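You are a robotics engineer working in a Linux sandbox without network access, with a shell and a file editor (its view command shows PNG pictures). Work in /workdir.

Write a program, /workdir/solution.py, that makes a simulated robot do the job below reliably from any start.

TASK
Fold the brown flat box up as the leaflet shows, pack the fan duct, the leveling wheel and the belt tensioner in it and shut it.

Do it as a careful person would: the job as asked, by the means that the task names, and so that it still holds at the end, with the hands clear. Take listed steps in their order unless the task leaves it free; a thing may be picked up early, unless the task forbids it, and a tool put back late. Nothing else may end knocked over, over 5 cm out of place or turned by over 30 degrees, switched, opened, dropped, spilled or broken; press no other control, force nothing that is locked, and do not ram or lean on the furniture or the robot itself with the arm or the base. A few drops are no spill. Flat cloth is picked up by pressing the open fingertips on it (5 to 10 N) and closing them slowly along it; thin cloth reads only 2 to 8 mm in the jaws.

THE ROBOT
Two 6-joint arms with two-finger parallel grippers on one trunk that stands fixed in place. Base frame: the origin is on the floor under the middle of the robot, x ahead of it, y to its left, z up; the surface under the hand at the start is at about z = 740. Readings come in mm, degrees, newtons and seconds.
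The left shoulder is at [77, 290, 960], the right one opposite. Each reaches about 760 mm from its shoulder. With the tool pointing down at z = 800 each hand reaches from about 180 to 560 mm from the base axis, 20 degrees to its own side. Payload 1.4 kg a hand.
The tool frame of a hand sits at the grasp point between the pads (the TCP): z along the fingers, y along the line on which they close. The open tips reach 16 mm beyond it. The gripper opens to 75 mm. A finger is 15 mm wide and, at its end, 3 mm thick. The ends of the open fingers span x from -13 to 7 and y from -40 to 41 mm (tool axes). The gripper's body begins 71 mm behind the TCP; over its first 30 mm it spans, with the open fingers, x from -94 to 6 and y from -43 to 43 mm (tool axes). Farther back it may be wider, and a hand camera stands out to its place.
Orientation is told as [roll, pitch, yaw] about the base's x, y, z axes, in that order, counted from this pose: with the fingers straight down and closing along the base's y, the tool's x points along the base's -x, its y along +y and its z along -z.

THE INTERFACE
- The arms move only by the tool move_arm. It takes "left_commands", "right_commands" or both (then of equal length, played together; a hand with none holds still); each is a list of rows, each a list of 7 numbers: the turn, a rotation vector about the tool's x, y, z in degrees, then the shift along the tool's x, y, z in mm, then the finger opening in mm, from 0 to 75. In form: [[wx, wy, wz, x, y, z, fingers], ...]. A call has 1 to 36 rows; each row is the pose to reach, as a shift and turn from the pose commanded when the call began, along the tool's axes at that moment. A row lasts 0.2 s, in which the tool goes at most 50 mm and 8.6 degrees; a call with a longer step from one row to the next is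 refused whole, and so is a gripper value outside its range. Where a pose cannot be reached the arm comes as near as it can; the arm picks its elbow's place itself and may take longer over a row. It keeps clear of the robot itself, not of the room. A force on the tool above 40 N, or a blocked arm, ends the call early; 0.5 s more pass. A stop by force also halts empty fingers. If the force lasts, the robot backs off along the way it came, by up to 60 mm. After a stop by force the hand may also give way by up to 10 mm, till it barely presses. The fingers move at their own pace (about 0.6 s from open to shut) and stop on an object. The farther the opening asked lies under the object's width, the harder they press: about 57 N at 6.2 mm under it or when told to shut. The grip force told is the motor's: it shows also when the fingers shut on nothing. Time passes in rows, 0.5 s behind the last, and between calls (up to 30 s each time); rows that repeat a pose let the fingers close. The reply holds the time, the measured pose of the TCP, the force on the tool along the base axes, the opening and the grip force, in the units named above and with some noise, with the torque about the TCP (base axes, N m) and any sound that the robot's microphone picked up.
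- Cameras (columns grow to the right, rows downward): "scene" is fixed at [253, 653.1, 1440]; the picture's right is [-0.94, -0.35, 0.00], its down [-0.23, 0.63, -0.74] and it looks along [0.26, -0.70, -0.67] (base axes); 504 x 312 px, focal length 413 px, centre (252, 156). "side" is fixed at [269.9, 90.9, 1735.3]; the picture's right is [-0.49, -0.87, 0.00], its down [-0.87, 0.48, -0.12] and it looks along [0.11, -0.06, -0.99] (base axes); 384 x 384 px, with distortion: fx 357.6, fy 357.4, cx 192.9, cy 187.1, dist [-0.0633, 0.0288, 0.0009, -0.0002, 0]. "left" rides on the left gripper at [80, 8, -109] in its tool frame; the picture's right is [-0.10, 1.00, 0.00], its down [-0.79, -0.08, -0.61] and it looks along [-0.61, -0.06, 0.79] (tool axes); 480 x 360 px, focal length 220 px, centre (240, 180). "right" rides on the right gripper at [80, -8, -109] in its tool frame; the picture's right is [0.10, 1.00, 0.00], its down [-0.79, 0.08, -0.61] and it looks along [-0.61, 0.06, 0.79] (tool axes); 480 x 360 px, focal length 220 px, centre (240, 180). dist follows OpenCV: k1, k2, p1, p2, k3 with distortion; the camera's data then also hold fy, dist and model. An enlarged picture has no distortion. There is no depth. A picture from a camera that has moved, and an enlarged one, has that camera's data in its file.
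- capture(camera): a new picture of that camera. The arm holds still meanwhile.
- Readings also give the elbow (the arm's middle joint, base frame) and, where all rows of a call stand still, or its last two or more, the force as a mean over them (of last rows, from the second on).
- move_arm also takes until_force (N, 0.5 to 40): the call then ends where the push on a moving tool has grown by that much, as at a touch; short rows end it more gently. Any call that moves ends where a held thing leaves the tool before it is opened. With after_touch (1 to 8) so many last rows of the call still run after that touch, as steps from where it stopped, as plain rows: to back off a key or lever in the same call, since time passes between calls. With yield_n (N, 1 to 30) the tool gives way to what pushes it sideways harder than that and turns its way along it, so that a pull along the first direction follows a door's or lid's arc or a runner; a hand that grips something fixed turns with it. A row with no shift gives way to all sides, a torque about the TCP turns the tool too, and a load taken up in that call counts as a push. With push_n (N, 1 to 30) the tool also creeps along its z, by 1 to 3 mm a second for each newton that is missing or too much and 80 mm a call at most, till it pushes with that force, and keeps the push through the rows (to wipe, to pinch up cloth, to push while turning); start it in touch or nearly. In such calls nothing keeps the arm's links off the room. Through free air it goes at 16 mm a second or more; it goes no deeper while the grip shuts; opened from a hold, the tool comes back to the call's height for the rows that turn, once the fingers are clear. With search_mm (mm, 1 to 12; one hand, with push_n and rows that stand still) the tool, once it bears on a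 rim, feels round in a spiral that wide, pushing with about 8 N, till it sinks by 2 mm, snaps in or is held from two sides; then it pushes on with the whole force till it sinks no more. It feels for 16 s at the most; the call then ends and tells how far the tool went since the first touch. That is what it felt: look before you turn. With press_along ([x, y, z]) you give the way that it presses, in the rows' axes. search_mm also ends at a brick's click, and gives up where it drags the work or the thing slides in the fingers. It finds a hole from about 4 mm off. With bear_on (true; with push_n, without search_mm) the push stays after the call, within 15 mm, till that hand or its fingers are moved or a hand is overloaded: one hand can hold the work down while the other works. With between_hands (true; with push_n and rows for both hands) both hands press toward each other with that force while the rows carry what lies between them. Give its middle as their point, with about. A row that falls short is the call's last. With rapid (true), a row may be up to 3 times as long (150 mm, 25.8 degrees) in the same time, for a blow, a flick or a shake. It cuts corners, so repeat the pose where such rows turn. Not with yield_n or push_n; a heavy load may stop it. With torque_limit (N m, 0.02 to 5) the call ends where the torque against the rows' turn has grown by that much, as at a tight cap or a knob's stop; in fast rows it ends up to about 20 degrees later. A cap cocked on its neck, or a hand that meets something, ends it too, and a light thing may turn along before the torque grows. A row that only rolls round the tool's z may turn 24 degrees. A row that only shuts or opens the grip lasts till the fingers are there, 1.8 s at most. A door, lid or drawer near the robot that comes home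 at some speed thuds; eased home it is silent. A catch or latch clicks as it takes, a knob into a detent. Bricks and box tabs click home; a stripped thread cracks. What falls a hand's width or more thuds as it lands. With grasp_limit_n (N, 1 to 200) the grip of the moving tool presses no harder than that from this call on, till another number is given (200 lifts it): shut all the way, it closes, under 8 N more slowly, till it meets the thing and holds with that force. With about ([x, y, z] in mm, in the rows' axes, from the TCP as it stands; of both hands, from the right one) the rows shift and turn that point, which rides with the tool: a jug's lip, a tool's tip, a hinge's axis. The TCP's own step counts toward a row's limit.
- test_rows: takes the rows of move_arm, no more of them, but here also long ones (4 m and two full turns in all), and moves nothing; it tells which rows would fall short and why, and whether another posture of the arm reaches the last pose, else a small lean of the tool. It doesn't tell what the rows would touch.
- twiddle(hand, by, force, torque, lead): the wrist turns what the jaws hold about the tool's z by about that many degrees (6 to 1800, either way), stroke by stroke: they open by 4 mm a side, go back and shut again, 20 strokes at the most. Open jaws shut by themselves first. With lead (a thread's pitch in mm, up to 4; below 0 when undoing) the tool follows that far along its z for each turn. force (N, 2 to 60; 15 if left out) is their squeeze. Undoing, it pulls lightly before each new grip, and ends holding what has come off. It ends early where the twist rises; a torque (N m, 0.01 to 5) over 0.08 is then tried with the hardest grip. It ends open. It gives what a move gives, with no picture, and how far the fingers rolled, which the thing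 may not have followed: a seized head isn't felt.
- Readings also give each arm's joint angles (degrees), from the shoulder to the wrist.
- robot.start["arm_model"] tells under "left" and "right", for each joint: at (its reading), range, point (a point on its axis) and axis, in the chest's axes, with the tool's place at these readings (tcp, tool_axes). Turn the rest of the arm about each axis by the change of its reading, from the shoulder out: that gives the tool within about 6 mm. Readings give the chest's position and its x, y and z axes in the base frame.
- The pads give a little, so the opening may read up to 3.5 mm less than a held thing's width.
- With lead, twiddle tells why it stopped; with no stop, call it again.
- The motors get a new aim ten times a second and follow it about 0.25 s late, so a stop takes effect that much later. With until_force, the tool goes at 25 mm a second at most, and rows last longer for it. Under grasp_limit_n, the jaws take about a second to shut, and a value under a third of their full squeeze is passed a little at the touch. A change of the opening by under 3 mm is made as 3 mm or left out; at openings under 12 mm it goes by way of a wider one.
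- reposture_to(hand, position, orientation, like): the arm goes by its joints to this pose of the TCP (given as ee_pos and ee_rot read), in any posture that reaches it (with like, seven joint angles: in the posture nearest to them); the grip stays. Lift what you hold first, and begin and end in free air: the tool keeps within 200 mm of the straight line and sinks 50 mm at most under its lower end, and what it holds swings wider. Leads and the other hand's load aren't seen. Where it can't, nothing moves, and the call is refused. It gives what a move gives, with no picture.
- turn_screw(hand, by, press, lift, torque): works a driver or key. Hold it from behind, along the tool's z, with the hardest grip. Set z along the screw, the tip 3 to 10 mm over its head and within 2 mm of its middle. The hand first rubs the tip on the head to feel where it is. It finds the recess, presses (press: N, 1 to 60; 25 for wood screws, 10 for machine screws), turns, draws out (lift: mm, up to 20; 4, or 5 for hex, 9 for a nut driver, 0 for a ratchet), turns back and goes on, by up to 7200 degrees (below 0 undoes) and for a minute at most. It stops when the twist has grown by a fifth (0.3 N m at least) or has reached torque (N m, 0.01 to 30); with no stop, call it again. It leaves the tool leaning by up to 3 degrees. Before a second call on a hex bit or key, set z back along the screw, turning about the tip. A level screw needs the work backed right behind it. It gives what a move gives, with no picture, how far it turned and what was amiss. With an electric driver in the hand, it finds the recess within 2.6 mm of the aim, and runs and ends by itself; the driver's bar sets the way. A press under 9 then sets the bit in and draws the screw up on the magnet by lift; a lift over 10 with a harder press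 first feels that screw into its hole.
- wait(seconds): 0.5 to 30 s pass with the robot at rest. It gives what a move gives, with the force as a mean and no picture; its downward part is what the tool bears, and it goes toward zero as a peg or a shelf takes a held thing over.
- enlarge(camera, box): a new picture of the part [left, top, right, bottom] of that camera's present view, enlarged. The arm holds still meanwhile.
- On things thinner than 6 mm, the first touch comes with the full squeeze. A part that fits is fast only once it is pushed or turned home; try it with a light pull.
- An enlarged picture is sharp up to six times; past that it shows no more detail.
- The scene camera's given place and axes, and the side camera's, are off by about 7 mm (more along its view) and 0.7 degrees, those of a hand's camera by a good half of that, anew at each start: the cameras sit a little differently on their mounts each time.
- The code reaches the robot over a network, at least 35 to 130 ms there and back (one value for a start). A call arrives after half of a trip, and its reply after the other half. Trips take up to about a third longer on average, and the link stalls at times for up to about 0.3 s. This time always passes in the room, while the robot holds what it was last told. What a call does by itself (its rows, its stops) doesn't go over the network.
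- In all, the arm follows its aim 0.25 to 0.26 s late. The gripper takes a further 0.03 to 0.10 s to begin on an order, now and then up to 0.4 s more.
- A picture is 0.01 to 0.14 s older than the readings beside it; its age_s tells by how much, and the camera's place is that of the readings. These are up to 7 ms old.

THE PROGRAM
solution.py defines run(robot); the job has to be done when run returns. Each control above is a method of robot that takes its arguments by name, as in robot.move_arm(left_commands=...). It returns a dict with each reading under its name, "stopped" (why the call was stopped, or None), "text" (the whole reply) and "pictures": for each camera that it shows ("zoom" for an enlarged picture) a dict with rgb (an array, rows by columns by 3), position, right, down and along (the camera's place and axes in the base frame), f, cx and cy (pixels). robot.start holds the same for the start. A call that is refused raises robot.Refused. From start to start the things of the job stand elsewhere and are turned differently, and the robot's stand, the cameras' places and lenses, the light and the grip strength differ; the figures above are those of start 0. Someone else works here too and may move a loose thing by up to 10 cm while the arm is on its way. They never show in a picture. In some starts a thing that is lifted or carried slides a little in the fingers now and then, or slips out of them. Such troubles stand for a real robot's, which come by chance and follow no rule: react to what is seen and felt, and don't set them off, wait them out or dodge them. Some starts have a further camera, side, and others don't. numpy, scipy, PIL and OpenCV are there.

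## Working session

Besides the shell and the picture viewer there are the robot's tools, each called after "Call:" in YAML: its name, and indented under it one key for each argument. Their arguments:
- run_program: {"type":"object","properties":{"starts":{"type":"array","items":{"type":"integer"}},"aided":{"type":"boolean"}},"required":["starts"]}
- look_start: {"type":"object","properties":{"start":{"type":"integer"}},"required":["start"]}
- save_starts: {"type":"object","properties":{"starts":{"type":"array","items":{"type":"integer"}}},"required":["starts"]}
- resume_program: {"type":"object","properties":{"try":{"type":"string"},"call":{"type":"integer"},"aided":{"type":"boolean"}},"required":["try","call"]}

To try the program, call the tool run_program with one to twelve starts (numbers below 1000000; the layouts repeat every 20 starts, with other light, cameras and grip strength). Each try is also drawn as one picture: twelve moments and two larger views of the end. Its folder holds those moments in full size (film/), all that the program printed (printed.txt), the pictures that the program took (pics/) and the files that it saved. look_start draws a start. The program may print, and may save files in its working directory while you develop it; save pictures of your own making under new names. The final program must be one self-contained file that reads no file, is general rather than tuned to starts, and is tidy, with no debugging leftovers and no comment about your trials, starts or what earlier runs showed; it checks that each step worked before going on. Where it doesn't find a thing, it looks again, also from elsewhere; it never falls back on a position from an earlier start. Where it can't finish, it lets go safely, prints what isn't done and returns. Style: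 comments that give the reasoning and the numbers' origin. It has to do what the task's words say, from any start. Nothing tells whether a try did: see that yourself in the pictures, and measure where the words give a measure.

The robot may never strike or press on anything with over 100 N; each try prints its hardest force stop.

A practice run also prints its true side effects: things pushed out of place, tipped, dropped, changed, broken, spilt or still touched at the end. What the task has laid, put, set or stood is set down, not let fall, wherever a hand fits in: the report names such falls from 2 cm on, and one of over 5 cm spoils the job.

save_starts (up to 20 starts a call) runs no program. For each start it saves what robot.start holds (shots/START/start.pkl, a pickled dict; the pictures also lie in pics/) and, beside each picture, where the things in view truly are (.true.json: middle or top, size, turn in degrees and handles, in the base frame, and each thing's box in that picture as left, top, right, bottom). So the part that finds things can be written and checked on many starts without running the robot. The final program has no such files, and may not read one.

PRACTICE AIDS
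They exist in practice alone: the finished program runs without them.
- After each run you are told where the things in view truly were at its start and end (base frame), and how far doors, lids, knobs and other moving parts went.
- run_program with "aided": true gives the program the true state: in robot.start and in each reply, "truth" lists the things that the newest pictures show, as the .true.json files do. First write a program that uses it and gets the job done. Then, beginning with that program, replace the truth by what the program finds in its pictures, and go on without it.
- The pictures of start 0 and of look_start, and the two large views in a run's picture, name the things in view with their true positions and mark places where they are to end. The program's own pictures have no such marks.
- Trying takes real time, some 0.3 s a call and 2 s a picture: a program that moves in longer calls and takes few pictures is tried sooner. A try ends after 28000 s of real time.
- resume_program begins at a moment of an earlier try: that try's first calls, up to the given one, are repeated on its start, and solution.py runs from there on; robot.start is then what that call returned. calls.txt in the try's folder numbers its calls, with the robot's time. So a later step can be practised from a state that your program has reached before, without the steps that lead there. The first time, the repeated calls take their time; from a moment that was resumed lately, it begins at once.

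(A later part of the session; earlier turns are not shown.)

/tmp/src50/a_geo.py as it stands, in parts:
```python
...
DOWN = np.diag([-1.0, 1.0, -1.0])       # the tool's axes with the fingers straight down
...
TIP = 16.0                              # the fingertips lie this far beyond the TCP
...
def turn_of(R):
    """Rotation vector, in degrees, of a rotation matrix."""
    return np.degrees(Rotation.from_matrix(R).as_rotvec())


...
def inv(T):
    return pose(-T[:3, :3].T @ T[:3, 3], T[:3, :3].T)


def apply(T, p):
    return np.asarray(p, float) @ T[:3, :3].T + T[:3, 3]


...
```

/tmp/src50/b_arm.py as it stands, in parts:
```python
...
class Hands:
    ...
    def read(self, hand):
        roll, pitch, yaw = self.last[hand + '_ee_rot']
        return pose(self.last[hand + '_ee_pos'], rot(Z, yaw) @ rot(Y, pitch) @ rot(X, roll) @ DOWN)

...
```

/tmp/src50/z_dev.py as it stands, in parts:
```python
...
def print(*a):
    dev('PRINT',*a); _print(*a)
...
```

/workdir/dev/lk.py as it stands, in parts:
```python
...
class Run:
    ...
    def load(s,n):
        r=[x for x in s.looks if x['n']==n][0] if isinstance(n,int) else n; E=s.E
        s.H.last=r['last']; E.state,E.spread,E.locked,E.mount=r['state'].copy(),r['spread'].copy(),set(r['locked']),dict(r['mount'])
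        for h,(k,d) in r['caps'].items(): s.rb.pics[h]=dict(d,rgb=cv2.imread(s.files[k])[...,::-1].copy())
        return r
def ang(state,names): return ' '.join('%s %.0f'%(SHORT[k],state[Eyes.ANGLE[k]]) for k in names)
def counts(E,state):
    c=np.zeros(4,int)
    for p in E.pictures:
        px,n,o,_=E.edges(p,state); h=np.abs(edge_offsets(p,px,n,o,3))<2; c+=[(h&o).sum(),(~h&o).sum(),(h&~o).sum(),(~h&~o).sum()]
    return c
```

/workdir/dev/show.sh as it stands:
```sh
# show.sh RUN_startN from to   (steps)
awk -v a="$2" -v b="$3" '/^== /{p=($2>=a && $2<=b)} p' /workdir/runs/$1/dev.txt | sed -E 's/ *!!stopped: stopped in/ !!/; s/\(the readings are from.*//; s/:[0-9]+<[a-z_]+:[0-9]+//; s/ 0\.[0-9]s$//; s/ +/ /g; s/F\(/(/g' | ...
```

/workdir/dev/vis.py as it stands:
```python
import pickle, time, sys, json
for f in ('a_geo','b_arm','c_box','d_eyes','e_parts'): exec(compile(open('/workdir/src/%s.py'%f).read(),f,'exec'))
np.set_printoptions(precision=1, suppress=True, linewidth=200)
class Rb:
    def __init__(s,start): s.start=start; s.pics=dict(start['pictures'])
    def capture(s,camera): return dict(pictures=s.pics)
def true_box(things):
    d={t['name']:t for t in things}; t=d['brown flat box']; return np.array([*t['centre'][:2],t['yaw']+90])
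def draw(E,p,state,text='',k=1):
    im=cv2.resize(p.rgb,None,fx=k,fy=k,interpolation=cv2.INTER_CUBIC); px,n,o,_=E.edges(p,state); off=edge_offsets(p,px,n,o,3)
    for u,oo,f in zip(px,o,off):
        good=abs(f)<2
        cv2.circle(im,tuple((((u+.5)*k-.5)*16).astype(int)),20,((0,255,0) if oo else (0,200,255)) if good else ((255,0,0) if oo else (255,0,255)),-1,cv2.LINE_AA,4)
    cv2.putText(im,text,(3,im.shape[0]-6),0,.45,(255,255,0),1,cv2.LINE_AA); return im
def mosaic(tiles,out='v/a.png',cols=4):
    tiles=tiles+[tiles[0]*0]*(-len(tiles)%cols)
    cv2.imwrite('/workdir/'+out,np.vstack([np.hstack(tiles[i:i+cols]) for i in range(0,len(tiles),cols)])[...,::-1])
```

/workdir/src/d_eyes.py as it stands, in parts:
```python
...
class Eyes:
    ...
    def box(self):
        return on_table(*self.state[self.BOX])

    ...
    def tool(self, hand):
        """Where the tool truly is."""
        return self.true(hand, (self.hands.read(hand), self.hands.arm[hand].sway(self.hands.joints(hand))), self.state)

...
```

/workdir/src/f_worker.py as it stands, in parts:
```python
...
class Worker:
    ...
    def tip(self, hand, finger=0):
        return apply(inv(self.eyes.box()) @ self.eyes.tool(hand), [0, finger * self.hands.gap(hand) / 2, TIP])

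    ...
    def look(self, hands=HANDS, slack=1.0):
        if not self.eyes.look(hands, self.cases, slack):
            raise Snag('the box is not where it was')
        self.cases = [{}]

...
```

Call:
run_program:
  starts: [0,2,13,12]
  aided: true

```text
start 0: the program ran to its end; ended at 677 s after 341 calls; force stops 0; side effects: none; picture: runs/051_start0/film.png
truly, at the start (base frame, mm): brown flat box middle [347.0, 92.0, 741.0], turned -83.0 degrees; fan duct middle [334.0, -163.0, 753.0], turned -74.0 degrees; brown flat box inside top [349.0, 92.0, 743.0], turned -83.0 degrees; leveling wheel middle [412.0, -148.0, 753.0], turned -80.0 degrees; belt tensioner middle [491.0, -134.0, 753.0], turned -88.0 degrees; spares tray middle [412.0, -148.0, 744.0], turned -80.0 degrees; brown flat box left side middle [335.0, 195.0, 741.0], turned to 0.0 degrees (shut 90.0, open 0.0); brown flat box front wall middle [260.0, 82.0, 741.0], turned to -0.0 degrees (shut 90.0, open 0.0); brown flat box left front ear middle [245.0, 184.0, 741.0], turned to -0.0 degrees (shut 90.0, open 0.0); brown flat box wall top middle [235.0, 79.0, 741.0], turned to -0.0 degrees (shut 90.0, open 0.0); brown flat box inner wall middle [211.0, 76.0, 741.0], turned to 0.0 degrees (shut 90.0, open 0.0); brown flat box left back ear middle [422.0, 205.0, 741.0], turned to 0.0 degrees (shut 90.0, open 0.0); brown flat box back wall middle [435.0, 103.0, 741.0], turned to -0.0 degrees (shut 90.0, open 0.0); brown flat box right side middle [360.0, -10.0, 741.0], turned to 0.0 degrees (shut 90.0, open 0.0); brown flat box right front ear middle [270.0, -21.0, 741.0], turned to -0.0 degrees (shut 90.0, open 0.0); brown flat box right back ear middle [447.0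, 1.0, 741.0], turned to 0.0 degrees (shut 90.0, open 0.0)
truly, at the end (base frame, mm): brown flat box middle [381.0, 119.0, 741.0], turned 14.0 degrees; fan duct middle [338.0, 116.0, 752.0], turned 23.0 degrees; brown flat box inside top [380.0, 121.0, 743.0], turned 14.0 degrees; leveling wheel middle [424.0, 133.0, 752.0], turned -42.0 degrees; belt tensioner middle [382.0, 94.0, 752.0], turned 21.0 degrees; spares tray middle [412.0, -148.0, 744.0], turned -80.0 degrees; brown flat box lid flap middle [369.0, 166.0, 907.0], turned to 26.0 degrees (shut 90.0, open 0.0); brown flat box lid middle [362.0, 193.0, 835.0], turned to 53.5 degrees (shut 90.0, open 0.0); brown flat box left front ear middle [344.0, 45.0, 762.0], turned to 89.6 degrees (shut 90.0, open 0.0); brown flat box wall top middle [396.0, 57.0, 785.0], turned to 88.6 degrees (shut 90.0, open 0.0); brown flat box left lid wing middle [293.0, 159.0, 833.0], turned to 93.7 degrees (shut 90.0, open 0.0); brown flat box front wall middle [397.0, 54.0, 763.0], turned to 89.3 degrees (shut 90.0, open 0.0); brown flat box right lid wing middle [440.0, 196.0, 833.0], turned to 93.4 degrees (shut 90.0, open 0.0); brown flat box inner wall middle [395.0, 61.0, 763.0], turned to 90.5 degrees (shut 90.0, open 0.0); brown flat box back wall middle [362.0, 197.0, 759.0], turned to 52.2 degrees (shut 90.0, open 0.0); brown flat box left back ear middle [311.0, 168.0, 762.0], turned to 88.2 degrees (shut 90.0, open 0.0)
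truly, parts that move: brown flat box left side turns from 90 (shut) to 0 (open) degrees: 0 at the start, 0 to 139.5 on the way, 91.8 at the end; brown flat box front wall turns from 90 (shut) to 0 (open) degrees: -0 at the start, -0 to 92.8 on the way, 89.3 at the end; brown flat box left front ear turns from 90 (shut) to 0 (open) degrees: -0 at the start, -10.6 to 138.7 on the way, 89.6 at the end; brown flat box wall top turns from 90 (shut) to 0 (open) degrees: -0 at the start, -0 to 97.6 on the way, 88.6 at the end; brown flat box inner wall turns from 90 (shut) to 0 (open) degrees: 0 at the start, -1.4 to 108.6 on the way, 90.5 at the end; brown flat box left back ear turns from 90 (shut) to 0 (open) degrees: 0 at the start, -10.6 to 152.2 on the way, 88.2 at the end; brown flat box back wall turns from 90 (shut) to 0 (open) degrees: -0 at the start, -0 to 90.7 on the way, 52.2 at the end; brown flat box right side turns from 90 (shut) to 0 (open) degrees: 0 at the start, -0.1 to 141.1 on the way, 91.8 at the end
shut the lid: not yet
shut the lid: not yet
shut the lid: not yet
shut the lid: not yet
shut the lid: not yet
Not done: could not shut the lid.

start 2: the program ran to its end; ended at 736 s after 422 calls; force stops 0; side effects: none; picture: runs/051_start2/film.png
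truly, at the start (base frame, mm): brown flat box middle [417.0, 220.0, 741.0], turned -79.0 degrees; fan duct middle [458.0, -70.0, 753.0], turned -61.0 degrees; brown flat box inside top [419.0, 220.0, 743.0], turned -79.0 degrees; leveling wheel middle [532.0, -38.0, 753.0], turned -67.0 degrees; belt tensioner middle [605.0, -7.0, 753.0], turned -75.0 degrees; folded green t-shirt middle [380.0, -528.0, 750.0], turned -1.0 degrees; brown flat box inner wall middle [282.0, 193.0, 741.0], turned to 0.0 degrees (shut 90.0, open 0.0); brown flat box wall top middle [306.0, 198.0, 741.0], turned to -0.0 degrees (shut 90.0, open 0.0); brown flat box front wall middle [331.0, 202.0, 741.0], turned to -0.0 degrees (shut 90.0, open 0.0); brown flat box right front ear middle [349.0, 101.0, 741.0], turned to -0.0 degrees (shut 90.0, open 0.0); brown flat box left front ear middle [308.0, 303.0, 741.0], turned to -0.0 degrees (shut 90.0, open 0.0); brown flat box right side middle [437.0, 118.0, 741.0], turned to 0.0 degrees (shut 90.0, open 0.0); brown flat box left side middle [397.0, 321.0, 741.0], turned to 0.0 degrees (shut 90.0, open 0.0); brown flat box back wall middle [504.0, 237.0, 741.0], turned to -0.0 degrees (shut 90.0, open 0.0); brown flat box right back ear middle [523.0, 136.0, 741.0], turned to 0.0 degrees (shut 90.0, open 0.0); brown flat box left back ear middle [483.0, 338.0, 741.0], turned to 0.0 degrees (shut 90.0, open 0.0)
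truly, at the end (base frame, mm): brown flat box middle [374.0, 131.0, 741.0], turned 18.0 degrees; fan duct middle [316.0, 132.0, 752.0], turned 18.0 degrees; brown flat box inside top [374.0, 133.0, 743.0], turned 18.0 degrees; leveling wheel middle [401.0, 168.0, 752.0], turned 1.0 degrees; belt tensioner middle [605.0, -7.0, 753.0], turned -75.0 degrees; brown flat box lid flap middle [312.0, 328.0, 845.0], turned to 64.7 degrees (shut 90.0, open 0.0); brown flat box lid middle [327.0, 279.0, 796.0], turned to -0.4 degrees (shut 90.0, open 0.0); brown flat box right lid wing middle [401.0, 297.0, 811.0], turned to 92.7 degrees (shut 90.0, open 0.0); brown flat box left lid wing middle [256.0, 251.0, 811.0], turned to 93.7 degrees (shut 90.0, open 0.0); brown flat box left front ear middle [341.0, 54.0, 763.0], turned to 89.5 degrees (shut 90.0, open 0.0); brown flat box wall top middle [393.0, 70.0, 785.0], turned to 88.9 degrees (shut 90.0, open 0.0); brown flat box front wall middle [394.0, 67.0, 763.0], turned to 89.3 degrees (shut 90.0, open 0.0); brown flat box back wall middle [348.0, 212.0, 753.0], turned to 31.7 degrees (shut 90.0, open 0.0); brown flat box inner wall middle [392.0, 74.0, 763.0], turned to 90.1 degrees (shut 90.0, open 0.0); spares tray middle [532.0, -39.0, 744.0], turned -67.0 degrees; brown flat box right back ear middle [409.0, 210.0, 763.0], turned to 86.2 degrees (shut 90.0, open 0.0)
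truly, parts that move: brown flat box inner wall turns from 90 (shut) to 0 (open) degrees: 0 at the start, 0 to 108.7 on the way, 90.1 at the end; brown flat box wall top turns from 90 (shut) to 0 (open) degrees: -0 at the start, -0 to 95.4 on the way, 88.9 at the end; brown flat box front wall turns from 90 (shut) to 0 (open) degrees: -0 at the start, -0 to 94.7 on the way, 89.3 at the end; brown flat box right front ear turns from 90 (shut) to 0 (open) degrees: -0 at the start, -10.3 to 145.7 on the way, 89.5 at the end; brown flat box left front ear turns from 90 (shut) to 0 (open) degrees: -0 at the start, -15 to 136.9 on the way, 89.5 at the end; brown flat box right side turns from 90 (shut) to 0 (open) degrees: 0 at the start, -0.1 to 139.3 on the way, 90.4 at the end; brown flat box left side turns from 90 (shut) to 0 (open) degrees: 0 at the start, 0 to 141.6 on the way, 89.1 at the end; brown flat box back wall turns from 90 (shut) to 0 (open) degrees: -0 at the start, -0 to 81.9 on the way, 31.7 at the end
pack the leveling wheel: the leveling wheel does not show clearly
pack the leveling wheel: the box is not where it was
pack the belt tensioner: stopped in row 14 (right hand): the arm was blocked; the commanded pose is now the measured one
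pack the belt tensioner: the belt tensioner does not show clearly
pack the belt tensioner: stopped in row 10 (right hand): the arm was blocked; the commanded pose is now the measured one
pack the belt tensioner: the belt tensioner does not show clearly
pack the belt tensioner: the belt tensioner does not show clearly
Not done: could not pack the belt tensioner.

start 13: the program ran to its end; ended at 449 s after 267 calls; force stops 1, the hardest at 40 N; side effects: none; picture: runs/051_start13/film.png
truly, at the start (base frame, mm): brown flat box middle [328.0, 144.0, 741.0], turned -58.0 degrees; fan duct middle [364.0, -107.0, 753.0], turned -103.0 degrees; brown flat box inside top [329.0, 145.0, 743.0], turned -58.0 degrees; leveling wheel middle [440.0, -133.0, 753.0], turned -109.0 degrees; belt tensioner middle [515.0, -159.0, 753.0], turned -117.0 degrees; spares tray middle [440.0, -133.0, 744.0], turned -109.0 degrees; brown flat box right front ear middle [306.0, 9.0, 741.0], turned to -0.0 degrees (shut 90.0, open 0.0); brown flat box front wall middle [253.0, 97.0, 741.0], turned to -0.0 degrees (shut 90.0, open 0.0); brown flat box right side middle [383.0, 57.0, 741.0], turned to 0.0 degrees (shut 90.0, open 0.0); brown flat box wall top middle [232.0, 84.0, 741.0], turned to -0.0 degrees (shut 90.0, open 0.0); brown flat box left side middle [273.0, 232.0, 741.0], turned to 0.0 degrees (shut 90.0, open 0.0); brown flat box back wall middle [403.0, 191.0, 741.0], turned to -0.0 degrees (shut 90.0, open 0.0); brown flat box left front ear middle [197.0, 184.0, 741.0], turned to -0.0 degrees (shut 90.0, open 0.0); brown flat box inner wall middle [211.0, 71.0, 741.0], turned to 0.0 degrees (shut 90.0, open 0.0); brown flat box left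 back ear middle [347.0, 278.0, 741.0], turned to 0.0 degrees (shut 90.0, open 0.0); brown flat box right back ear middle [457.0, 104.0, 741.0], turned to 0.0 degrees (shut 90.0, open 0.0)
truly, at the end (base frame, mm): brown flat box middle [358.0, 153.0, 742.0], turned -12.0 degrees; fan duct middle [364.0, -107.0, 753.0], turned -103.0 degrees; brown flat box inside top [358.0, 155.0, 743.0], turned -12.0 degrees; leveling wheel middle [440.0, -133.0, 753.0], turned -109.0 degrees; belt tensioner middle [515.0, -159.0, 753.0], turned -117.0 degrees; spares tray middle [440.0, -133.0, 744.0], turned -109.0 degrees; brown flat box left lid wing middle [304.0, 343.0, 742.0], turned to 1.0 degrees (shut 90.0, open 0.0); brown flat box lid flap middle [411.0, 397.0, 742.0], turned to -0.0 degrees (shut 90.0, open 0.0); brown flat box lid middle [395.0, 321.0, 742.0], turned to -0.1 degrees (shut 90.0, open 0.0); brown flat box inner wall middle [330.0, 27.0, 762.0], turned to 0.7 degrees (shut 90.0, open 0.0); brown flat box left back ear middle [308.0, 230.0, 770.0], turned to 88.1 degrees (shut 90.0, open 0.0); brown flat box wall top middle [334.0, 44.0, 744.0], turned to 45.6 degrees (shut 90.0, open 0.0); brown flat box back wall middle [377.0, 240.0, 742.0], turned to 0.1 degrees (shut 90.0, open 0.0); brown flat box right front ear middle [405.0, 75.0, 770.0], turned to 82.5 degrees (shut 90.0, open 0.0); brown flat box front wall middle [339.0, 67.0, 742.0], turned to -0.0 degrees (shut 90.0, open 0.0); brown flat box right lid wing middle [486.0, 303.0, 745.0], turned to 12.2 degrees (shut 90.0, open 0.0)
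truly, parts that move: brown flat box right front ear turns from 90 (shut) to 0 (open) degrees: -0 at the start, -13.2 to 144.5 on the way, 82.5 at the end; brown flat box front wall turns from 90 (shut) to 0 (open) degrees: -0 at the start, -0 to 13.4 on the way, -0 at the end; brown flat box right side turns from 90 (shut) to 0 (open) degrees: 0 at the start, -0.1 to 140.7 on the way, 72.5 at the end; brown flat box wall top turns from 90 (shut) to 0 (open) degrees: -0 at the start, -0 to 85 on the way, 45.6 at the end; brown flat box left side turns from 90 (shut) to 0 (open) degrees: 0 at the start, -0.1 to 139.1 on the way, 71 at the end; brown flat box back wall turns from 90 (shut) to 0 (open) degrees: -0 at the start, -0.2 to 14.6 on the way, 0.1 at the end; brown flat box left front ear turns from 90 (shut) to 0 (open) degrees: -0 at the start, -9.8 to 138.2 on the way, 78.4 at the end; brown flat box inner wall turns from 90 (shut) to 0 (open) degrees: 0 at the start, 0 to 14.2 on the way, 0.7 at the end
start the left side: a pose is out of reach
start the left side: stopped in row 4 (right hand): the force on the tool passed its limit at 40 N (the readings are from after the stop); the commanded pose is now the measured one
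lock the front wall: not yet
lock the front wall: not yet
lock the front wall: not yet
lock the front wall: not yet
lock the front wall: not yet
Not done: could not lock the front wall.

start 12: the program ran to its end; ended at 511 s after 333 calls; force stops 0; side effects: none; picture: runs/051_start12/film.png
truly, at the start (base frame, mm): brown flat box middle [404.0, 107.0, 741.0], turned -117.0 degrees; fan duct middle [384.0, -174.0, 753.0], turned -92.0 degrees; brown flat box inside top [406.0, 106.0, 743.0], turned -117.0 degrees; leveling wheel middle [463.0, -185.0, 753.0], turned -98.0 degrees; belt tensioner middle [542.0, -197.0, 753.0], turned -106.0 degrees; brown flat box right front ear middle [277.0, 56.0, 741.0], turned to -0.0 degrees (shut 90.0, open 0.0); brown flat box front wall middle [326.0, 147.0, 741.0], turned to -0.0 degrees (shut 90.0, open 0.0); brown flat box wall top middle [304.0, 158.0, 741.0], turned to -0.0 degrees (shut 90.0, open 0.0); brown flat box inner wall middle [282.0, 170.0, 741.0], turned to 0.0 degrees (shut 90.0, open 0.0); brown flat box right side middle [357.0, 15.0, 741.0], turned to 0.0 degrees (shut 90.0, open 0.0); brown flat box left front ear middle [371.0, 240.0, 741.0], turned to -0.0 degrees (shut 90.0, open 0.0); brown flat box right back ear middle [436.0, -25.0, 741.0], turned to 0.0 degrees (shut 90.0, open 0.0); brown flat box back wall middle [483.0, 67.0, 741.0], turned to -0.0 degrees (shut 90.0, open 0.0); brown flat box left side middle [452.0, 199.0, 741.0], turned to 0.0 degrees (shut 90.0, open 0.0); spares tray middle [463.0, -185.0, 744.0], turned -98.0 degrees; brown flat box left back ear middle [529.0, 158.0, 741.0], turned to 0.0 degrees (shut 90.0, open 0.0)
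truly, at the end (base frame, mm): brown flat box middle [369.0, 157.0, 741.0], turned -13.0 degrees; fan duct middle [384.0, -174.0, 753.0], turned -92.0 degrees; brown flat box inside top [369.0, 159.0, 743.0], turned -13.0 degrees; leveling wheel middle [463.0, -185.0, 753.0], turned -98.0 degrees; belt tensioner middle [542.0, -197.0, 753.0], turned -106.0 degrees; brown flat box left lid wing middle [317.0, 347.0, 745.0], turned to 1.1 degrees (shut 90.0, open 0.0); spares tray middle [463.0, -185.0, 744.0], turned -98.0 degrees; brown flat box lid flap middle [424.0, 400.0, 746.0], turned to -0.0 degrees (shut 90.0, open 0.0); brown flat box inner wall middle [341.0, 35.0, 774.0], turned to 24.8 degrees (shut 90.0, open 0.0); brown flat box lid middle [407.0, 324.0, 744.0], turned to -0.3 degrees (shut 90.0, open 0.0); brown flat box left back ear middle [321.0, 234.0, 769.0], turned to 87.5 degrees (shut 90.0, open 0.0); brown flat box wall top middle [344.0, 48.0, 753.0], turned to 20.8 degrees (shut 90.0, open 0.0); brown flat box back wall middle [388.0, 243.0, 742.0], turned to 1.8 degrees (shut 90.0, open 0.0); brown flat box front wall middle [349.0, 72.0, 747.0], turned to 13.4 degrees (shut 90.0, open 0.0); brown flat box right front ear middle [411.0, 79.0, 767.0], turned to 82.8 degrees (shut 90.0, open 0.0); brown flat box left side middle [283.0, 177.0, 762.0], turned to 73.9 degrees (shut 90.0, open 0.0)
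truly, parts that move: brown flat box right front ear turns from 90 (shut) to 0 (open) degrees: -0 at the start, -12.8 to 145.4 on the way, 82.8 at the end; brown flat box front wall turns from 90 (shut) to 0 (open) degrees: -0 at the start, -0 to 89.9 on the way, 13.4 at the end; brown flat box wall top turns from 90 (shut) to 0 (open) degrees: -0 at the start, -0 to 93.2 on the way, 20.8 at the end; brown flat box inner wall turns from 90 (shut) to 0 (open) degrees: 0 at the start, -0.8 to 110.2 on the way, 24.8 at the end; brown flat box right side turns from 90 (shut) to 0 (open) degrees: 0 at the start, -0.1 to 140.5 on the way, 80.3 at the end; brown flat box left front ear turns from 90 (shut) to 0 (open) degrees: -0 at the start, -5.2 to 138.5 on the way, 78.4 at the end; brown flat box right back ear turns from 90 (shut) to 0 (open) degrees: 0 at the start, -12.8 to 147.8 on the way, 83.7 at the end; brown flat box back wall turns from 90 (shut) to 0 (open) degrees: -0 at the start, -0 to 15.4 on the way, 1.8 at the end
start the left side: the box does not get to its place
start the left side: the box does not get to its place
lock the front wall: not yet
lock the front wall: not yet
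lock the front wall: not yet
lock the front wall: not yet
lock the front wall: not yet
Not done: could not lock the front wall.
```

```bash
cd /workdir && sh dev/show.sh 051_start0 10 18 | head -135
```

```text
== 10 fold the back wall up (call 157)
159 256 travel L(-64 16 74) g40 (-1 -2 1) 
160 LOOK l [sc 120 n 112 sh 0.99 su 0] at(361 156 78) err(-1 -0 0)
161 259 take L(-64 0 23) g9 (0 1 0) 
162 261 slide L(-79 -10 23) g9 (1 1 1) | box(358 143 90 0)
163 265 back_wall_up:1265 L(72 0 134) g9 (-1 -0 2) | box(357 198 89 83) BW 82 LBE 89 RBE 89
164 270 back_wall_up:1266 L(72 0 134) g9 (-0 0 2) 
165 274 back_wall_up:1269 L(-62 -1 23) g9 (1 2 1) | box(357 143 90 0) LBE 86 RBE 84 BW 37
166 276 release L(-62 17 83) g30 (-2 -5 -1) 
167 LOOK l [sc 120 n 112 sh 0.98 su 0] at(357 141 90) err(-2 0 -0) BW 37/37 LID -0/0
== 11 fold the left wing in (call 167)
169 280 travel L(-21 -82 78) g39 (-3 -4 0) 
170 LOOK l [sc 128 n 122 sh 0.95 su 0] at(356 141 90) err(-2 1 -0)
171 282 take L(-21 -82 23) g2 (0 1 0) | box(358 144 90 0) RS 90
172 290 slide L(174 0 22) g2 (-0 -1 2) | box(420 255 -118 0)
173 294 travel R(217 117 116) g44 (-1 -0 0) 
174 LOOK r [sc 265 n 265 sh 0.90 su 3] at(416 252 242) err(5 -3 -0)
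175 296 wing_in:1298 R(175 104 87) g2 (0 1 2) 
176 303 twist R(168 53 95) g2 (1 -0 3) | box(421 256 -117 1) LW 162 LF -17
177 308 twist L(-30 -80 22) g2 (-0 0 1) R(168 53 95) g2 (1 1 1) | box(422 256 -117 1)
178 313 twist R(196 76 150) g28 (-3 1 -0) | box(421 256 -118 1) LF -6 LW 94
179 LOOK r [sc 122 n 250 sh 0.64 su 16] [sc 254 n 281 sh 0.88 su 8] at(420 263 241) err(-5 -4 -1) BW 34/35 LID -0/-0 LF -3/-6 LW 92/94 2.3s
== 12 fold the right wing in (call 179)
180 317 slide L(11 -48 22) g2 (-1 -0 1) | box(454 246 -94 0)
181 321 travel R(220 -114 117) g44 (2 -3 4) 
182 LOOK r [sc 108 n 141 sh 0.75 su 1] at(452 250 265) err(-4 -2 -1)
183 323 wing_in:1298 R(177 -102 83) g2 (1 -0 0) 
184 330 twist R(166 -53 96) g2 (1 0 2) | box(454 243 -97 0) RW 159 LF -16 BW 41
185 336 twist L(-19 -81 22) g2 (-2 1 1) R(167 -53 96) g2 (1 1 2) 
186 340 twist R(190 -75 154) g28 (-4 2 -0) | box(456 245 -95 0) LF -6 RW 93 BW 37
187 LOOK r [sc 218 n 227 sh 0.93 su 1] at(453 247 266) err(-1 -3 1) BW 35/37 LID 2/0 LF -7/-6 RW 87/93
== 13 fold the flap in (call 187)
188 344 travel R(425 -90 192) g75 (-2 2 0) 
190 351 slide L(103 10 22) g2 (-2 -2 1) | box(373 141 108 0)
191 353 release L(-19 -81 82) g30 (-1 -2 -0) 
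192 LOOK l [sc 142 n 131 sh 0.99 su 0] at(371 139 108) err(-1 2 0) RW 87/93
193 358 travel L(260 0 138) g45 (0 -1 2) 
194 LOOK l [sc 401 n 398 sh 0.95 su 3] at(372 139 108) err(-1 2 -0) RW 88/93
195 361 travel R(-16 8 72) g0 (-0 0 2) 
196 LOOK r [sc 156 n 165 sh 0.84 su 2] at(371 141 108) err(1 2 0)
197 365 flap_in:1309 R(-18 10 1) g0 (-1 0 18) 
198 367 flap_in:1310 L(212 1 110) g2 (1 -1 0) 
199 372 twist L(221 3 62) g2 (3 3 2) | box(372 141 109 0) LF 115
200 376 twist L(221 3 63) g2 (2 2 2) R(-17 10 1) g0 (-1 -0 17) 
201 379 twist L(201 1 165) g28 (3 3 -2) | LF 64 BW 34
202 381 flap_in:1313 R(-15 11 68) g0 (1 -3 -2) | box(372 142 109 0)
204 LOOK lr [sc 436 n 417 sh 0.93 su 3] at(370 143 108) err(1 2 -1) BW 32/34 LID 2/-0 LF 62/64
== 14 pack the fan duct (call 204)
205 384 travel L(285 -7 220) g75 (-1 3 -2) 
206 388 travel R(-273 137 78) g75 (-1 1 1) 
207 PART r fan duct (334 -166 739 16) true(334 -163 753 16) inbox(-282 130 -1) whole 1
208 390 pack:1349 R(-282 138 10) g75 (-0 0 2) 
209 393 pack:1350 R(-282 137 8) g47 (1 -1 1) 
210 394 pack:1351 R(-283 139 34) g47 (1 0 -4) | duct(332 -165 779 17 1)
211 398 pack:1356 R(16 34 64) g47 (-8 9 -1) | duct(334 151 807 110 1)
212 LOOK r [sc 63 n 59 sh 0.95 su 0] at(370 142 108) err(1 2 -1)
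213 401 pack:1358 R(16 34 11) g47 (-2 1 1) | duct(333 151 753 109 1)
214 404 pack:1364 R(14 36 88) g75 (1 -0 -2) 
215 LOOK r [sc 81 n 79 sh 0.92 su 0] at(370 143 108) err(1 2 -1)
215 PART r fan duct (328 157 739 110) true(333 151 752 110) inbox(27 35 -1) whole 1
== 15 pack the leveling wheel (call 215)
216 408 travel R(-285 50 81) g75 (-0 -3 -0) 
217 PART r leveling wheel (411 -151 743 -2) true(412 -148 753 10) inbox(-291 54 3) whole 1
218 411 pack:1349 R(-291 52 10) g75 (0 0 0) 
219 413 pack:1350 R(-291 53 9) g44 (0 0 0) 
220 414 pack:1351 R(-292 55 34) g44 (-0 -0 -3) | wheel(410 -150 778 10 0)
221 417 pack:1356 R(20 -34 65) g44 (-6 10 -1) | wheel(396 172 807 64 1)
222 LOOK r [sc 77 n 89 sh 0.79 su 1] at(370 143 108) err(1 2 -1)
223 420 pack:1358 R(22 -34 10) g44 (-0 1 1) | wheel(397 174 752 64 0)
224 423 pack:1364 R(21 -32 88) g75 (-2 3 -2) 
225 LOOK r [sc 83 n 97 sh 0.79 su 0] at(370 143 108) err(2 2 -1)
225 PART r leveling wheel (395 171 751 59) true(397 174 752 65) inbox(19 -33 11) whole 1
== 16 pack the belt tensioner (call 225)
226 427 travel R(-298 -29 77) g75 (1 -8 -0) 
227 PART r belt tensioner (489 -137 745 -177) true(491 -134 753 2) inbox(-304 -24 5) whole 1
228 429 pack:1349 R(-303 -26 13) g75 (1 1 1) 
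229 431 pack:1350 R(-303 -25 11) g56 (0 -0 -1) 
230 432 pack:1351 R(-303 -22 34) g56 (1 -1 -2) | tensioner(488 -135 776 2 1)
231 437 pack:1356 R(-24 1 66) g56 (-6 9 -2) | tensioner(377 121 807 111 1)
232 LOOK r [sc 142 n 122 sh 1.00 su 0] at(370 143 108) err(2 2 -1)
233 440 pack:1358 R(-23 0 13) g56 (-0 1 2) | tensioner(378 121 752 111 1)
234 442 pack:1364 R(-25 1 91) g75 (-6 11 -2) 
235 LOOK r [sc 156 n 121 sh 1.00 su 0] at(370 143 108) err(1 1 -1)
235 PART r belt tensioner (377 120 749 -69) true(378 121 752 111) inbox(-24 1 9) whole 1
== 17 shut the lid (call 235)
236 449 travel R(-58 0 89) g57 (1 -4 -0) 
237 LOOK r [sc 99 n 90 sh 0.93 su 1] at(370 142 108) err(1 2 -1)
238 452 shut:1405 R(-60 2 47) g57 (0 -2 17) 
239 LOOK r [sc 76 n 85 sh 0.94 su 2] at(370 141 108) err(0 2 -1)
240 456 shut:1405 R(-60 2 51) g57 (-1 2 19) | box(371 140 108 0) wheel(397 172 752 64 0) tensioner(377 119 752 111 0)
241 LOOK r [sc 113 n 113 sh 0.98 su 1] at(369 141 108) err(1 1 0)
242 460 shut:1405 R(-63 2 49) g57 (-0 2 16) | duct(332 149 752 109 0)
243 LOOK r [sc 102 n 113 sh 0.94 su 1] at(369 140 108) err(0 2 0)
244 462 travel L(230 -1 136) g0 (-0 -1 2) 
245 LOOK l [sc 200 n 189 sh 0.93 su 1] at(370 140 108) err(1 1 -0)
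246 466 shut:1415 L(86 -2 146) g0 (2 1 -0) | box(372 140 108 0) LID 7
247 469 shut:1418 L(6 -1 78) g0 (0 -3 1) | LID 65 BW 91 RBE 90
248 472 shut:1421 R(-61 3 49) g56 (-2 4 16) | LID 61 LF 88
249 474 shut:1423 L(6 1 79) g0 (9 2 12) 
250 476 shut:1423 L(6 2 78) g0 (12 1 17) 
251 480 shut:1424 R(-108 1 84) g57 (0 -0 -2) | box(372 136 107 0) LID 84 LF 43 LBE 90 duct(333 146 752 109 0) wheel(398 168 752 63 0) tensioner(378 115 752 110 0)
252 482 shut:1427 L(4 -1 51) g0 (2 -0 10) | box(373 136 107 0) LF 34
253 484 shut:1427 L(3 -0 48) g0 (3 -1 15) | box(373 135 107 0) LID 87 LF 13
254 488 shut:1428 L(3 -0 48) g0 (3 -1 14) R(-108 1 84) g57 (0 -2 -1) | LF 10
255 490 shut:1429 L(3 -0 49) g0 (2 -0 8) | LF 7
256 494 shut:1430 L(18 0 86) g0 (0 0 -1) | box(373 134 107 0) LID 64 LF 28 BW 81 wheel(398 166 752 63 0) tensioner(378 113 752 110 0)
257 495 shut:1431 L(18 0 176) g0 (-2 -4 -2) | box(374 131 107 0) LID 55 duct(334 141 752 109 0) wheel(399 163 752 63 0) tensioner(379 110 752 110 0)
258 501 shut:1432 R(-108 0 84) g57 (0 -1 0) 
260 LOOK lr [sc 212 n 200 sh 0.97 su 4] at(371 135 107) err(5 2 -0) BW 62/81 LID 49/55 LF 63/28
PRINT shut the lid: not yet
261 504 travel L(290 -5 220) g75 (1 -2 -0) | LID 52
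262 505 travel R(-61 -2 89) g57 (2 -6 -1) 
263 LOOK r [sc 71 n 94 sh 0.75 su 1] at(371 134 107) err(4 2 -0) LF 63/28
264 509 shut:1405 R(-61 2 46) g57 (-1 0 17) | RBE 87 LBE 86
265 LOOK r [sc 72 n 82 sh 0.93 su 2] at(371 133 107) err(3 3 0)
266 511 travel L(70 -1 195) g0 (-1 1 -0) 
267 LOOK l [sc 144 n 152 sh 0.93 su 4] at(372 133 107) err(3 1 -0) LF 63/28
268 514 shut:1415 L(11 -1 128) g0 (5 4 0) | LID 61
269 516 shut:1418 L(0 -3 129) g0 (10 0 18) | box(378 128 106 5) LID 64 duct(337 138 760 108 5) wheel(410 158 759 58 5) tensioner(382 106 755 109 5)
270 519 shut:1421 R(-64 -3 48) g57 (-3 1 18) | box(379 127 106 1) RW 86 LW 91 duct(337 137 754 108 1) wheel(410 157 754 58 1) tensioner(382 106 753 109 1)
271 521 shut:1423 L(-3 -3 119) g0 (12 1 20) | box(379 127 106 0) LID 61 RW 84 LW 88 duct(339 129 753 110 0) wheel(412 152 752 58 0)
272 523 shut:1423 L(-7 -3 115) g0 (9 1 24) | RW 90 LW 91 LS 91 duct(340 126 752 112 0) tensioner(383 104 752 111 0)
273 527 shut:1424 R(-104 -0 85) g57 (-0 -3 -0) | box(373 133 106 0) LID 90 BW 87 LF 24 LW 96 LBE 89 RBE 89 duct(334 131 752 113 0) wheel(408 156 752 58 0) tensioner(378 1
274 529 shut:1427 L(4 4 46) g0 (1 0 8) | LF 16
275 532 shut:1427 L(4 5 44) g0 (2 -1 14) | BW 89 LF 4
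276 535 shut:1428 L(4 5 44) g0 (1 -1 13) R(-105 -0 85) g57 (0 -3 -0) 
277 537 shut:1429 L(3 4 45) g0 (2 3 8) 
278 541 shut:1430 L(18 1 86) g0 (-2 0 -3) | box(374 133 106 0) LID 64 LF 22 BW 80
279 542 shut:1431 L(18 0 176) g0 (-1 -0 -1) | box(374 131 106 0) LID 56 duct(335 129 752 113 0) wheel(409 154 752 58 0) tensioner(378 107 752 113 0)
280 548 shut:1432 R(-105 -0 85) g57 (-0 -1 -1) 
282 LOOK lr [sc 196 n 196 sh 0.94 su 3] at(372 134 106) err(3 1 0) BW 58/80 LID 54/56 LF 63/23
PRINT shut the lid: not yet
283 552 travel L(293 2 216) g75 (-0 -3 1) | LID 54
284 555 travel R(-61 -2 89) g57 (-0 1 1) 
285 LOOK r [sc 60 n 92 sh 0.73 su 2] [sc 59 n 92 sh 0.73 su 2] at(372 134 106) err(3 2 0) LF 63/23
```

```bash
cd /workdir && sed -n 298,345p dev/x_job_48.py | cut -c1-200; for r in 045 046 047 048; do echo "-- $r"; tail -22 runs/${r}_start0/printed.txt | cut -c1-170 | grep -v '^\.*$' | tail -$([ $r = 048 ] && echo 22 || echo 0); done; ls runs/051_start0/pics | tail -60 | grep png | tr '\n' ' '; ls runs/051_start0/film
```

```text
    def fork(self):
        H = self.holder('right', [-15, 10], [-1, 0.3, 0], -90, 28)
        self.go({'right': [H(8), H(70)]}); self.over_to('right', *self.park('right'), 120)
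        self.look()

    def shut(self):
        g = 55
        def heel(x, z, lean, F=0):
            R = leaning(-X, lean, 180)
            return np.array([x, 0, z]) + 5 * R[:, 0], R, [0, 0, -F], g
        H = lambda *a: self.aim('right', *heel(*a))
        self.over_to('right', *H(-105, 75, 36), 110)
        trim = np.zeros(3)
        e = self.steer('right', [heel(-96, 29, 36)], trim); self.rep('front %s' % e.round(), 'right')
        e = self.steer('right', [heel(-73, 29, 36)], trim, 0.0); self.look(('right',)); self.rep('pushed %s' % e.round(), 'right')
        x = self.tip('right')[0] + trim[0] + 5.7 + 4
        self.go({'right': [H(x - 20, 31, 36), H(x - 20, 55, 36), H(x, 55, 36), H(x, 48, 36), H(x, 45, 36, 4), H(x, 45, 36, 10), H(x, 45, 36, 16)]}, rest=1); self.look(('right',)); self.rep('pressed', 
        b0, l0, f0 = self.angles['back wall'], self.angles['lid'], self.angles['lid flap']
        R = leaning(X, 8, -90)
        def corner(b, l, back=0, f=2, up=0):
            p = apply(panel_frame('lid', {'back wall': b, 'lid': l}), [123, 0, 0])
            return self.aim('left', p + [7 + back, 0, -22 + up], R, [-f, 0, 0])
        def face(b, l, f, r, lean):
            P = panel_frame('lid', {'back wall': b, 'lid': l})
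            return apply(P, [r, 0, -2]), leaning(X, lean, -90), f * P[:3, 2]
        L = lambda *a: self.aim('left', *face(*a))
        self.over_to('left', *corner(b0, l0, 18, 0, 60), 190)
        self.go({'left': [corner(b0, l0, 18, 0), corner(b0, l0, 0, 0)] + [corner(b0 + (75 - b0) * s, l0 + (12 - l0) * s) for s in np.linspace(0, 1, 6)[1:]]}, mm=20); self.look(()); self.rep('90', 'lef
        r = 65
        self.go({'left': [L(85, 20, 2, 105, 15), L(90, 30, 2, 90, 25), L(90, 45, 2.5, 75, 42), L(90, 64, 3, r, 57)]}, mm=15); self.look(('right',)); self.rep(154, 'left')
        for lean in (24, 10):
            self.go({'right': [H(x, 45, a, 16) for a in (lean + 7, lean)], 'left': [L(90, 64, 3, r, 57)]}, deg=3, rest=1); self.look(('right',)); self.rep('lean %d' % lean, 'right')
        for P in ((90, 74, 5), (90, 82, 8)):
            self.go({'left': [L(*P, r, 57)]}, mm=4, rest=1); self.look(('right',)); self.rep(P, 'left')
        self.go({'right': [H(x, 45, 10, 8), H(x, 46, 12), H(x - 10, 52, 18), H(x - 40, 70, 30)]}, mm=10); self.look(('right',)); self.rep('holder off', 'left')
        if self.angles['lid flap'] < 75 or self.angles['lid'] < 76: raise Trouble('flap')
        for P in ((90, 88, 8), (90, 92, 14)):
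            self.go({'left': [L(*P, r, 57)]}, mm=3, rest=2); self.look(('right',)); self.rep(P, 'left')
        self.robot.wait(seconds=3)
        self.go({'left': [L(90, 92, 7, r, 57)] + [L(90, l, 0, r, 57) for l in (92, 84, 72, 50)]}, mm=4); self.look(); self.rep('free')
        for _ in range(2): self.robot.wait(seconds=15); self.look(('right',)); self.rep('later')
-- 045
-- 046
-- 047
-- 048
== shut call 222 t 338.7
front [ 1.  1. -2.] #225 [-93  -1  34][1 0 0] box 380 150 109 t0 LF 65 LW 91 RW 89
pushed [ 0. -1. -0.] #228 [-74   8  32][ 1 -3 -1] box 381 156 112 t0 LF 65 LW 91 RW 89
pressed #231 [-63   3  48][  1  -2 -18] box 381 157 112 t0 LF 65 LW 91 RW 89
90 #235 [ 87   0 146][-2 -2  0] box 381 157 112 t0 BW 78 LID 7 LF 67 LW 91 RW 89
 #235 [-63   3  48][  1  -2 -18] box 381 157 112 t0 BW 78 LID 7 LF 67 LW 91 RW 89
154 #238 [ 7  0 77][ 1  2 -1] box 381 157 112 t0 BW 91 LID 62 LF 67 LW 91 RW 89
lean 24 #241 [-62   3  47][  2  -2 -17] box 381 157 112 t0 BW 90 LID 61 LF 76 LW 91 RW 89
lean 10 #244 [-62   4  46][  3  -3 -17] box 381 157 112 t0 BW 91 LID 59 LF 92 LW 91 RW 89
(90, 74, 5) #247 [ 7  1 77][ -9  -2 -12] box 381 157 112 t0 BW 91 LID 60 LF 94 LW 91 RW 89
(90, 82, 8) #250 [ 6  0 54][-3  2 -7] box 381 157 112 t0 BW 88 LID 83 LF 107 LW 91 RW 89
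holder off #253 [ 7  0 47][-1  0 -4] box 381 157 113 t0 BW 87 LID 92 LF 87 LW 91 RW 89
(90, 88, 8) #256 [ 6  0 42][-1  0 -7] box 381 157 113 t0 BW 89 LID 94 LF 86 LW 91 RW 89
(90, 92, 14) #259 [ 5  0 40][ -1   0 -15] box 381 157 113 t0 BW 90 LID 93 LF 88 LW 91 RW 89
free #264  box 381 157 113 t0 BW 87 LID 95 LF 85 LW 91 RW 89
later #267  box 381 157 113 t0 BW 87 LID 95 LF 85 LW 91 RW 89
later #270  box 381 157 113 t0 BW 87 LID 95 LF 85 LW 91 RW 89
== end call 270 t 384.6
265_right.png 271_right.png 274_right.png 276_right.png 278_right.png 280_right.png 282_right.png 285_left.png 300_left.png 301_right.png 304_right.png 306_right.png 308_left.png 324_left.png 325_right.png 328_right.png 330_right.png 332_left.png 343_left.png 344_right.png 347_right.png 349_right.png 351_left.png 362_left.png 363_right.png 366_right.png 368_right.png 370_left.png 381_left.png 382_right.png 00_0s.png
01_29s.png
02_56s.png
03_98s.png
04_132s.png
05_169s.png
06_211s.png
07_265s.png
08_330s.png
09_460s.png
10_577s.png
11_677s.png
```

```bash
cd /workdir && cat > dev/l4.py <<'EOF'
"""l4.py RUN[:base] scale cols calls... : replay looks, draw, print tips"""
exec(open('/workdir/dev/lk.py').read())
R=Run(*sys.argv[1].split(':')); E=R.E; tiles=[]
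for n in map(int,sys.argv[4:]):
    r=R.load(n); tip=lambda h:apply(inv(E.box())@E.tool(h),[0,0,TIP]); t0={h:tip(h) for h in r['hands']}
    ok=E.look(r['hands'],r['cases'],r['slack'],r['stray'])
    print(n,ok,counts(E,E.state),[(t0[h],tip(h),turn_of((inv(E.box())@E.tool(h))[:3,:3]@DOWN.T)) for h in r['hands']],ang(E.state,list(r['cases'][0])))
    tiles+=[draw(E,p,E.state,'%d'%n,float(sys.argv[2])) for p in E.pictures]
mosaic(tiles,cols=int(sys.argv[3]))
EOF
python3 dev/l4.py 051_start0 1.5 2 237 239 241 243
```

```text
237 True [90  7 35  5] [(array([-57.9,   0.5,  89.2]), array([-56.7,   0. ,  90.7]), array([  55.4,   -0.4, -170.6]))] 
239 True [85  5  4 17] [(array([-60.1,   1.5,  46.6]), array([-58.7,  -1.1,  51.7]), array([-56.3,  -0.4, 170.5]))] 
241 True [102   4  18  27] [(array([-60.4,   1.6,  51.3]), array([-58.5,   0.3,  51.1]), array([  56.9,    0.9, -170.2]))] 
243 True [100   8   9  35] [(array([-63.3,   2.1,  49.3]), array([-62. ,   2. ,  49.4]), array([  55.3,    0.7, -170.7]))] 
```

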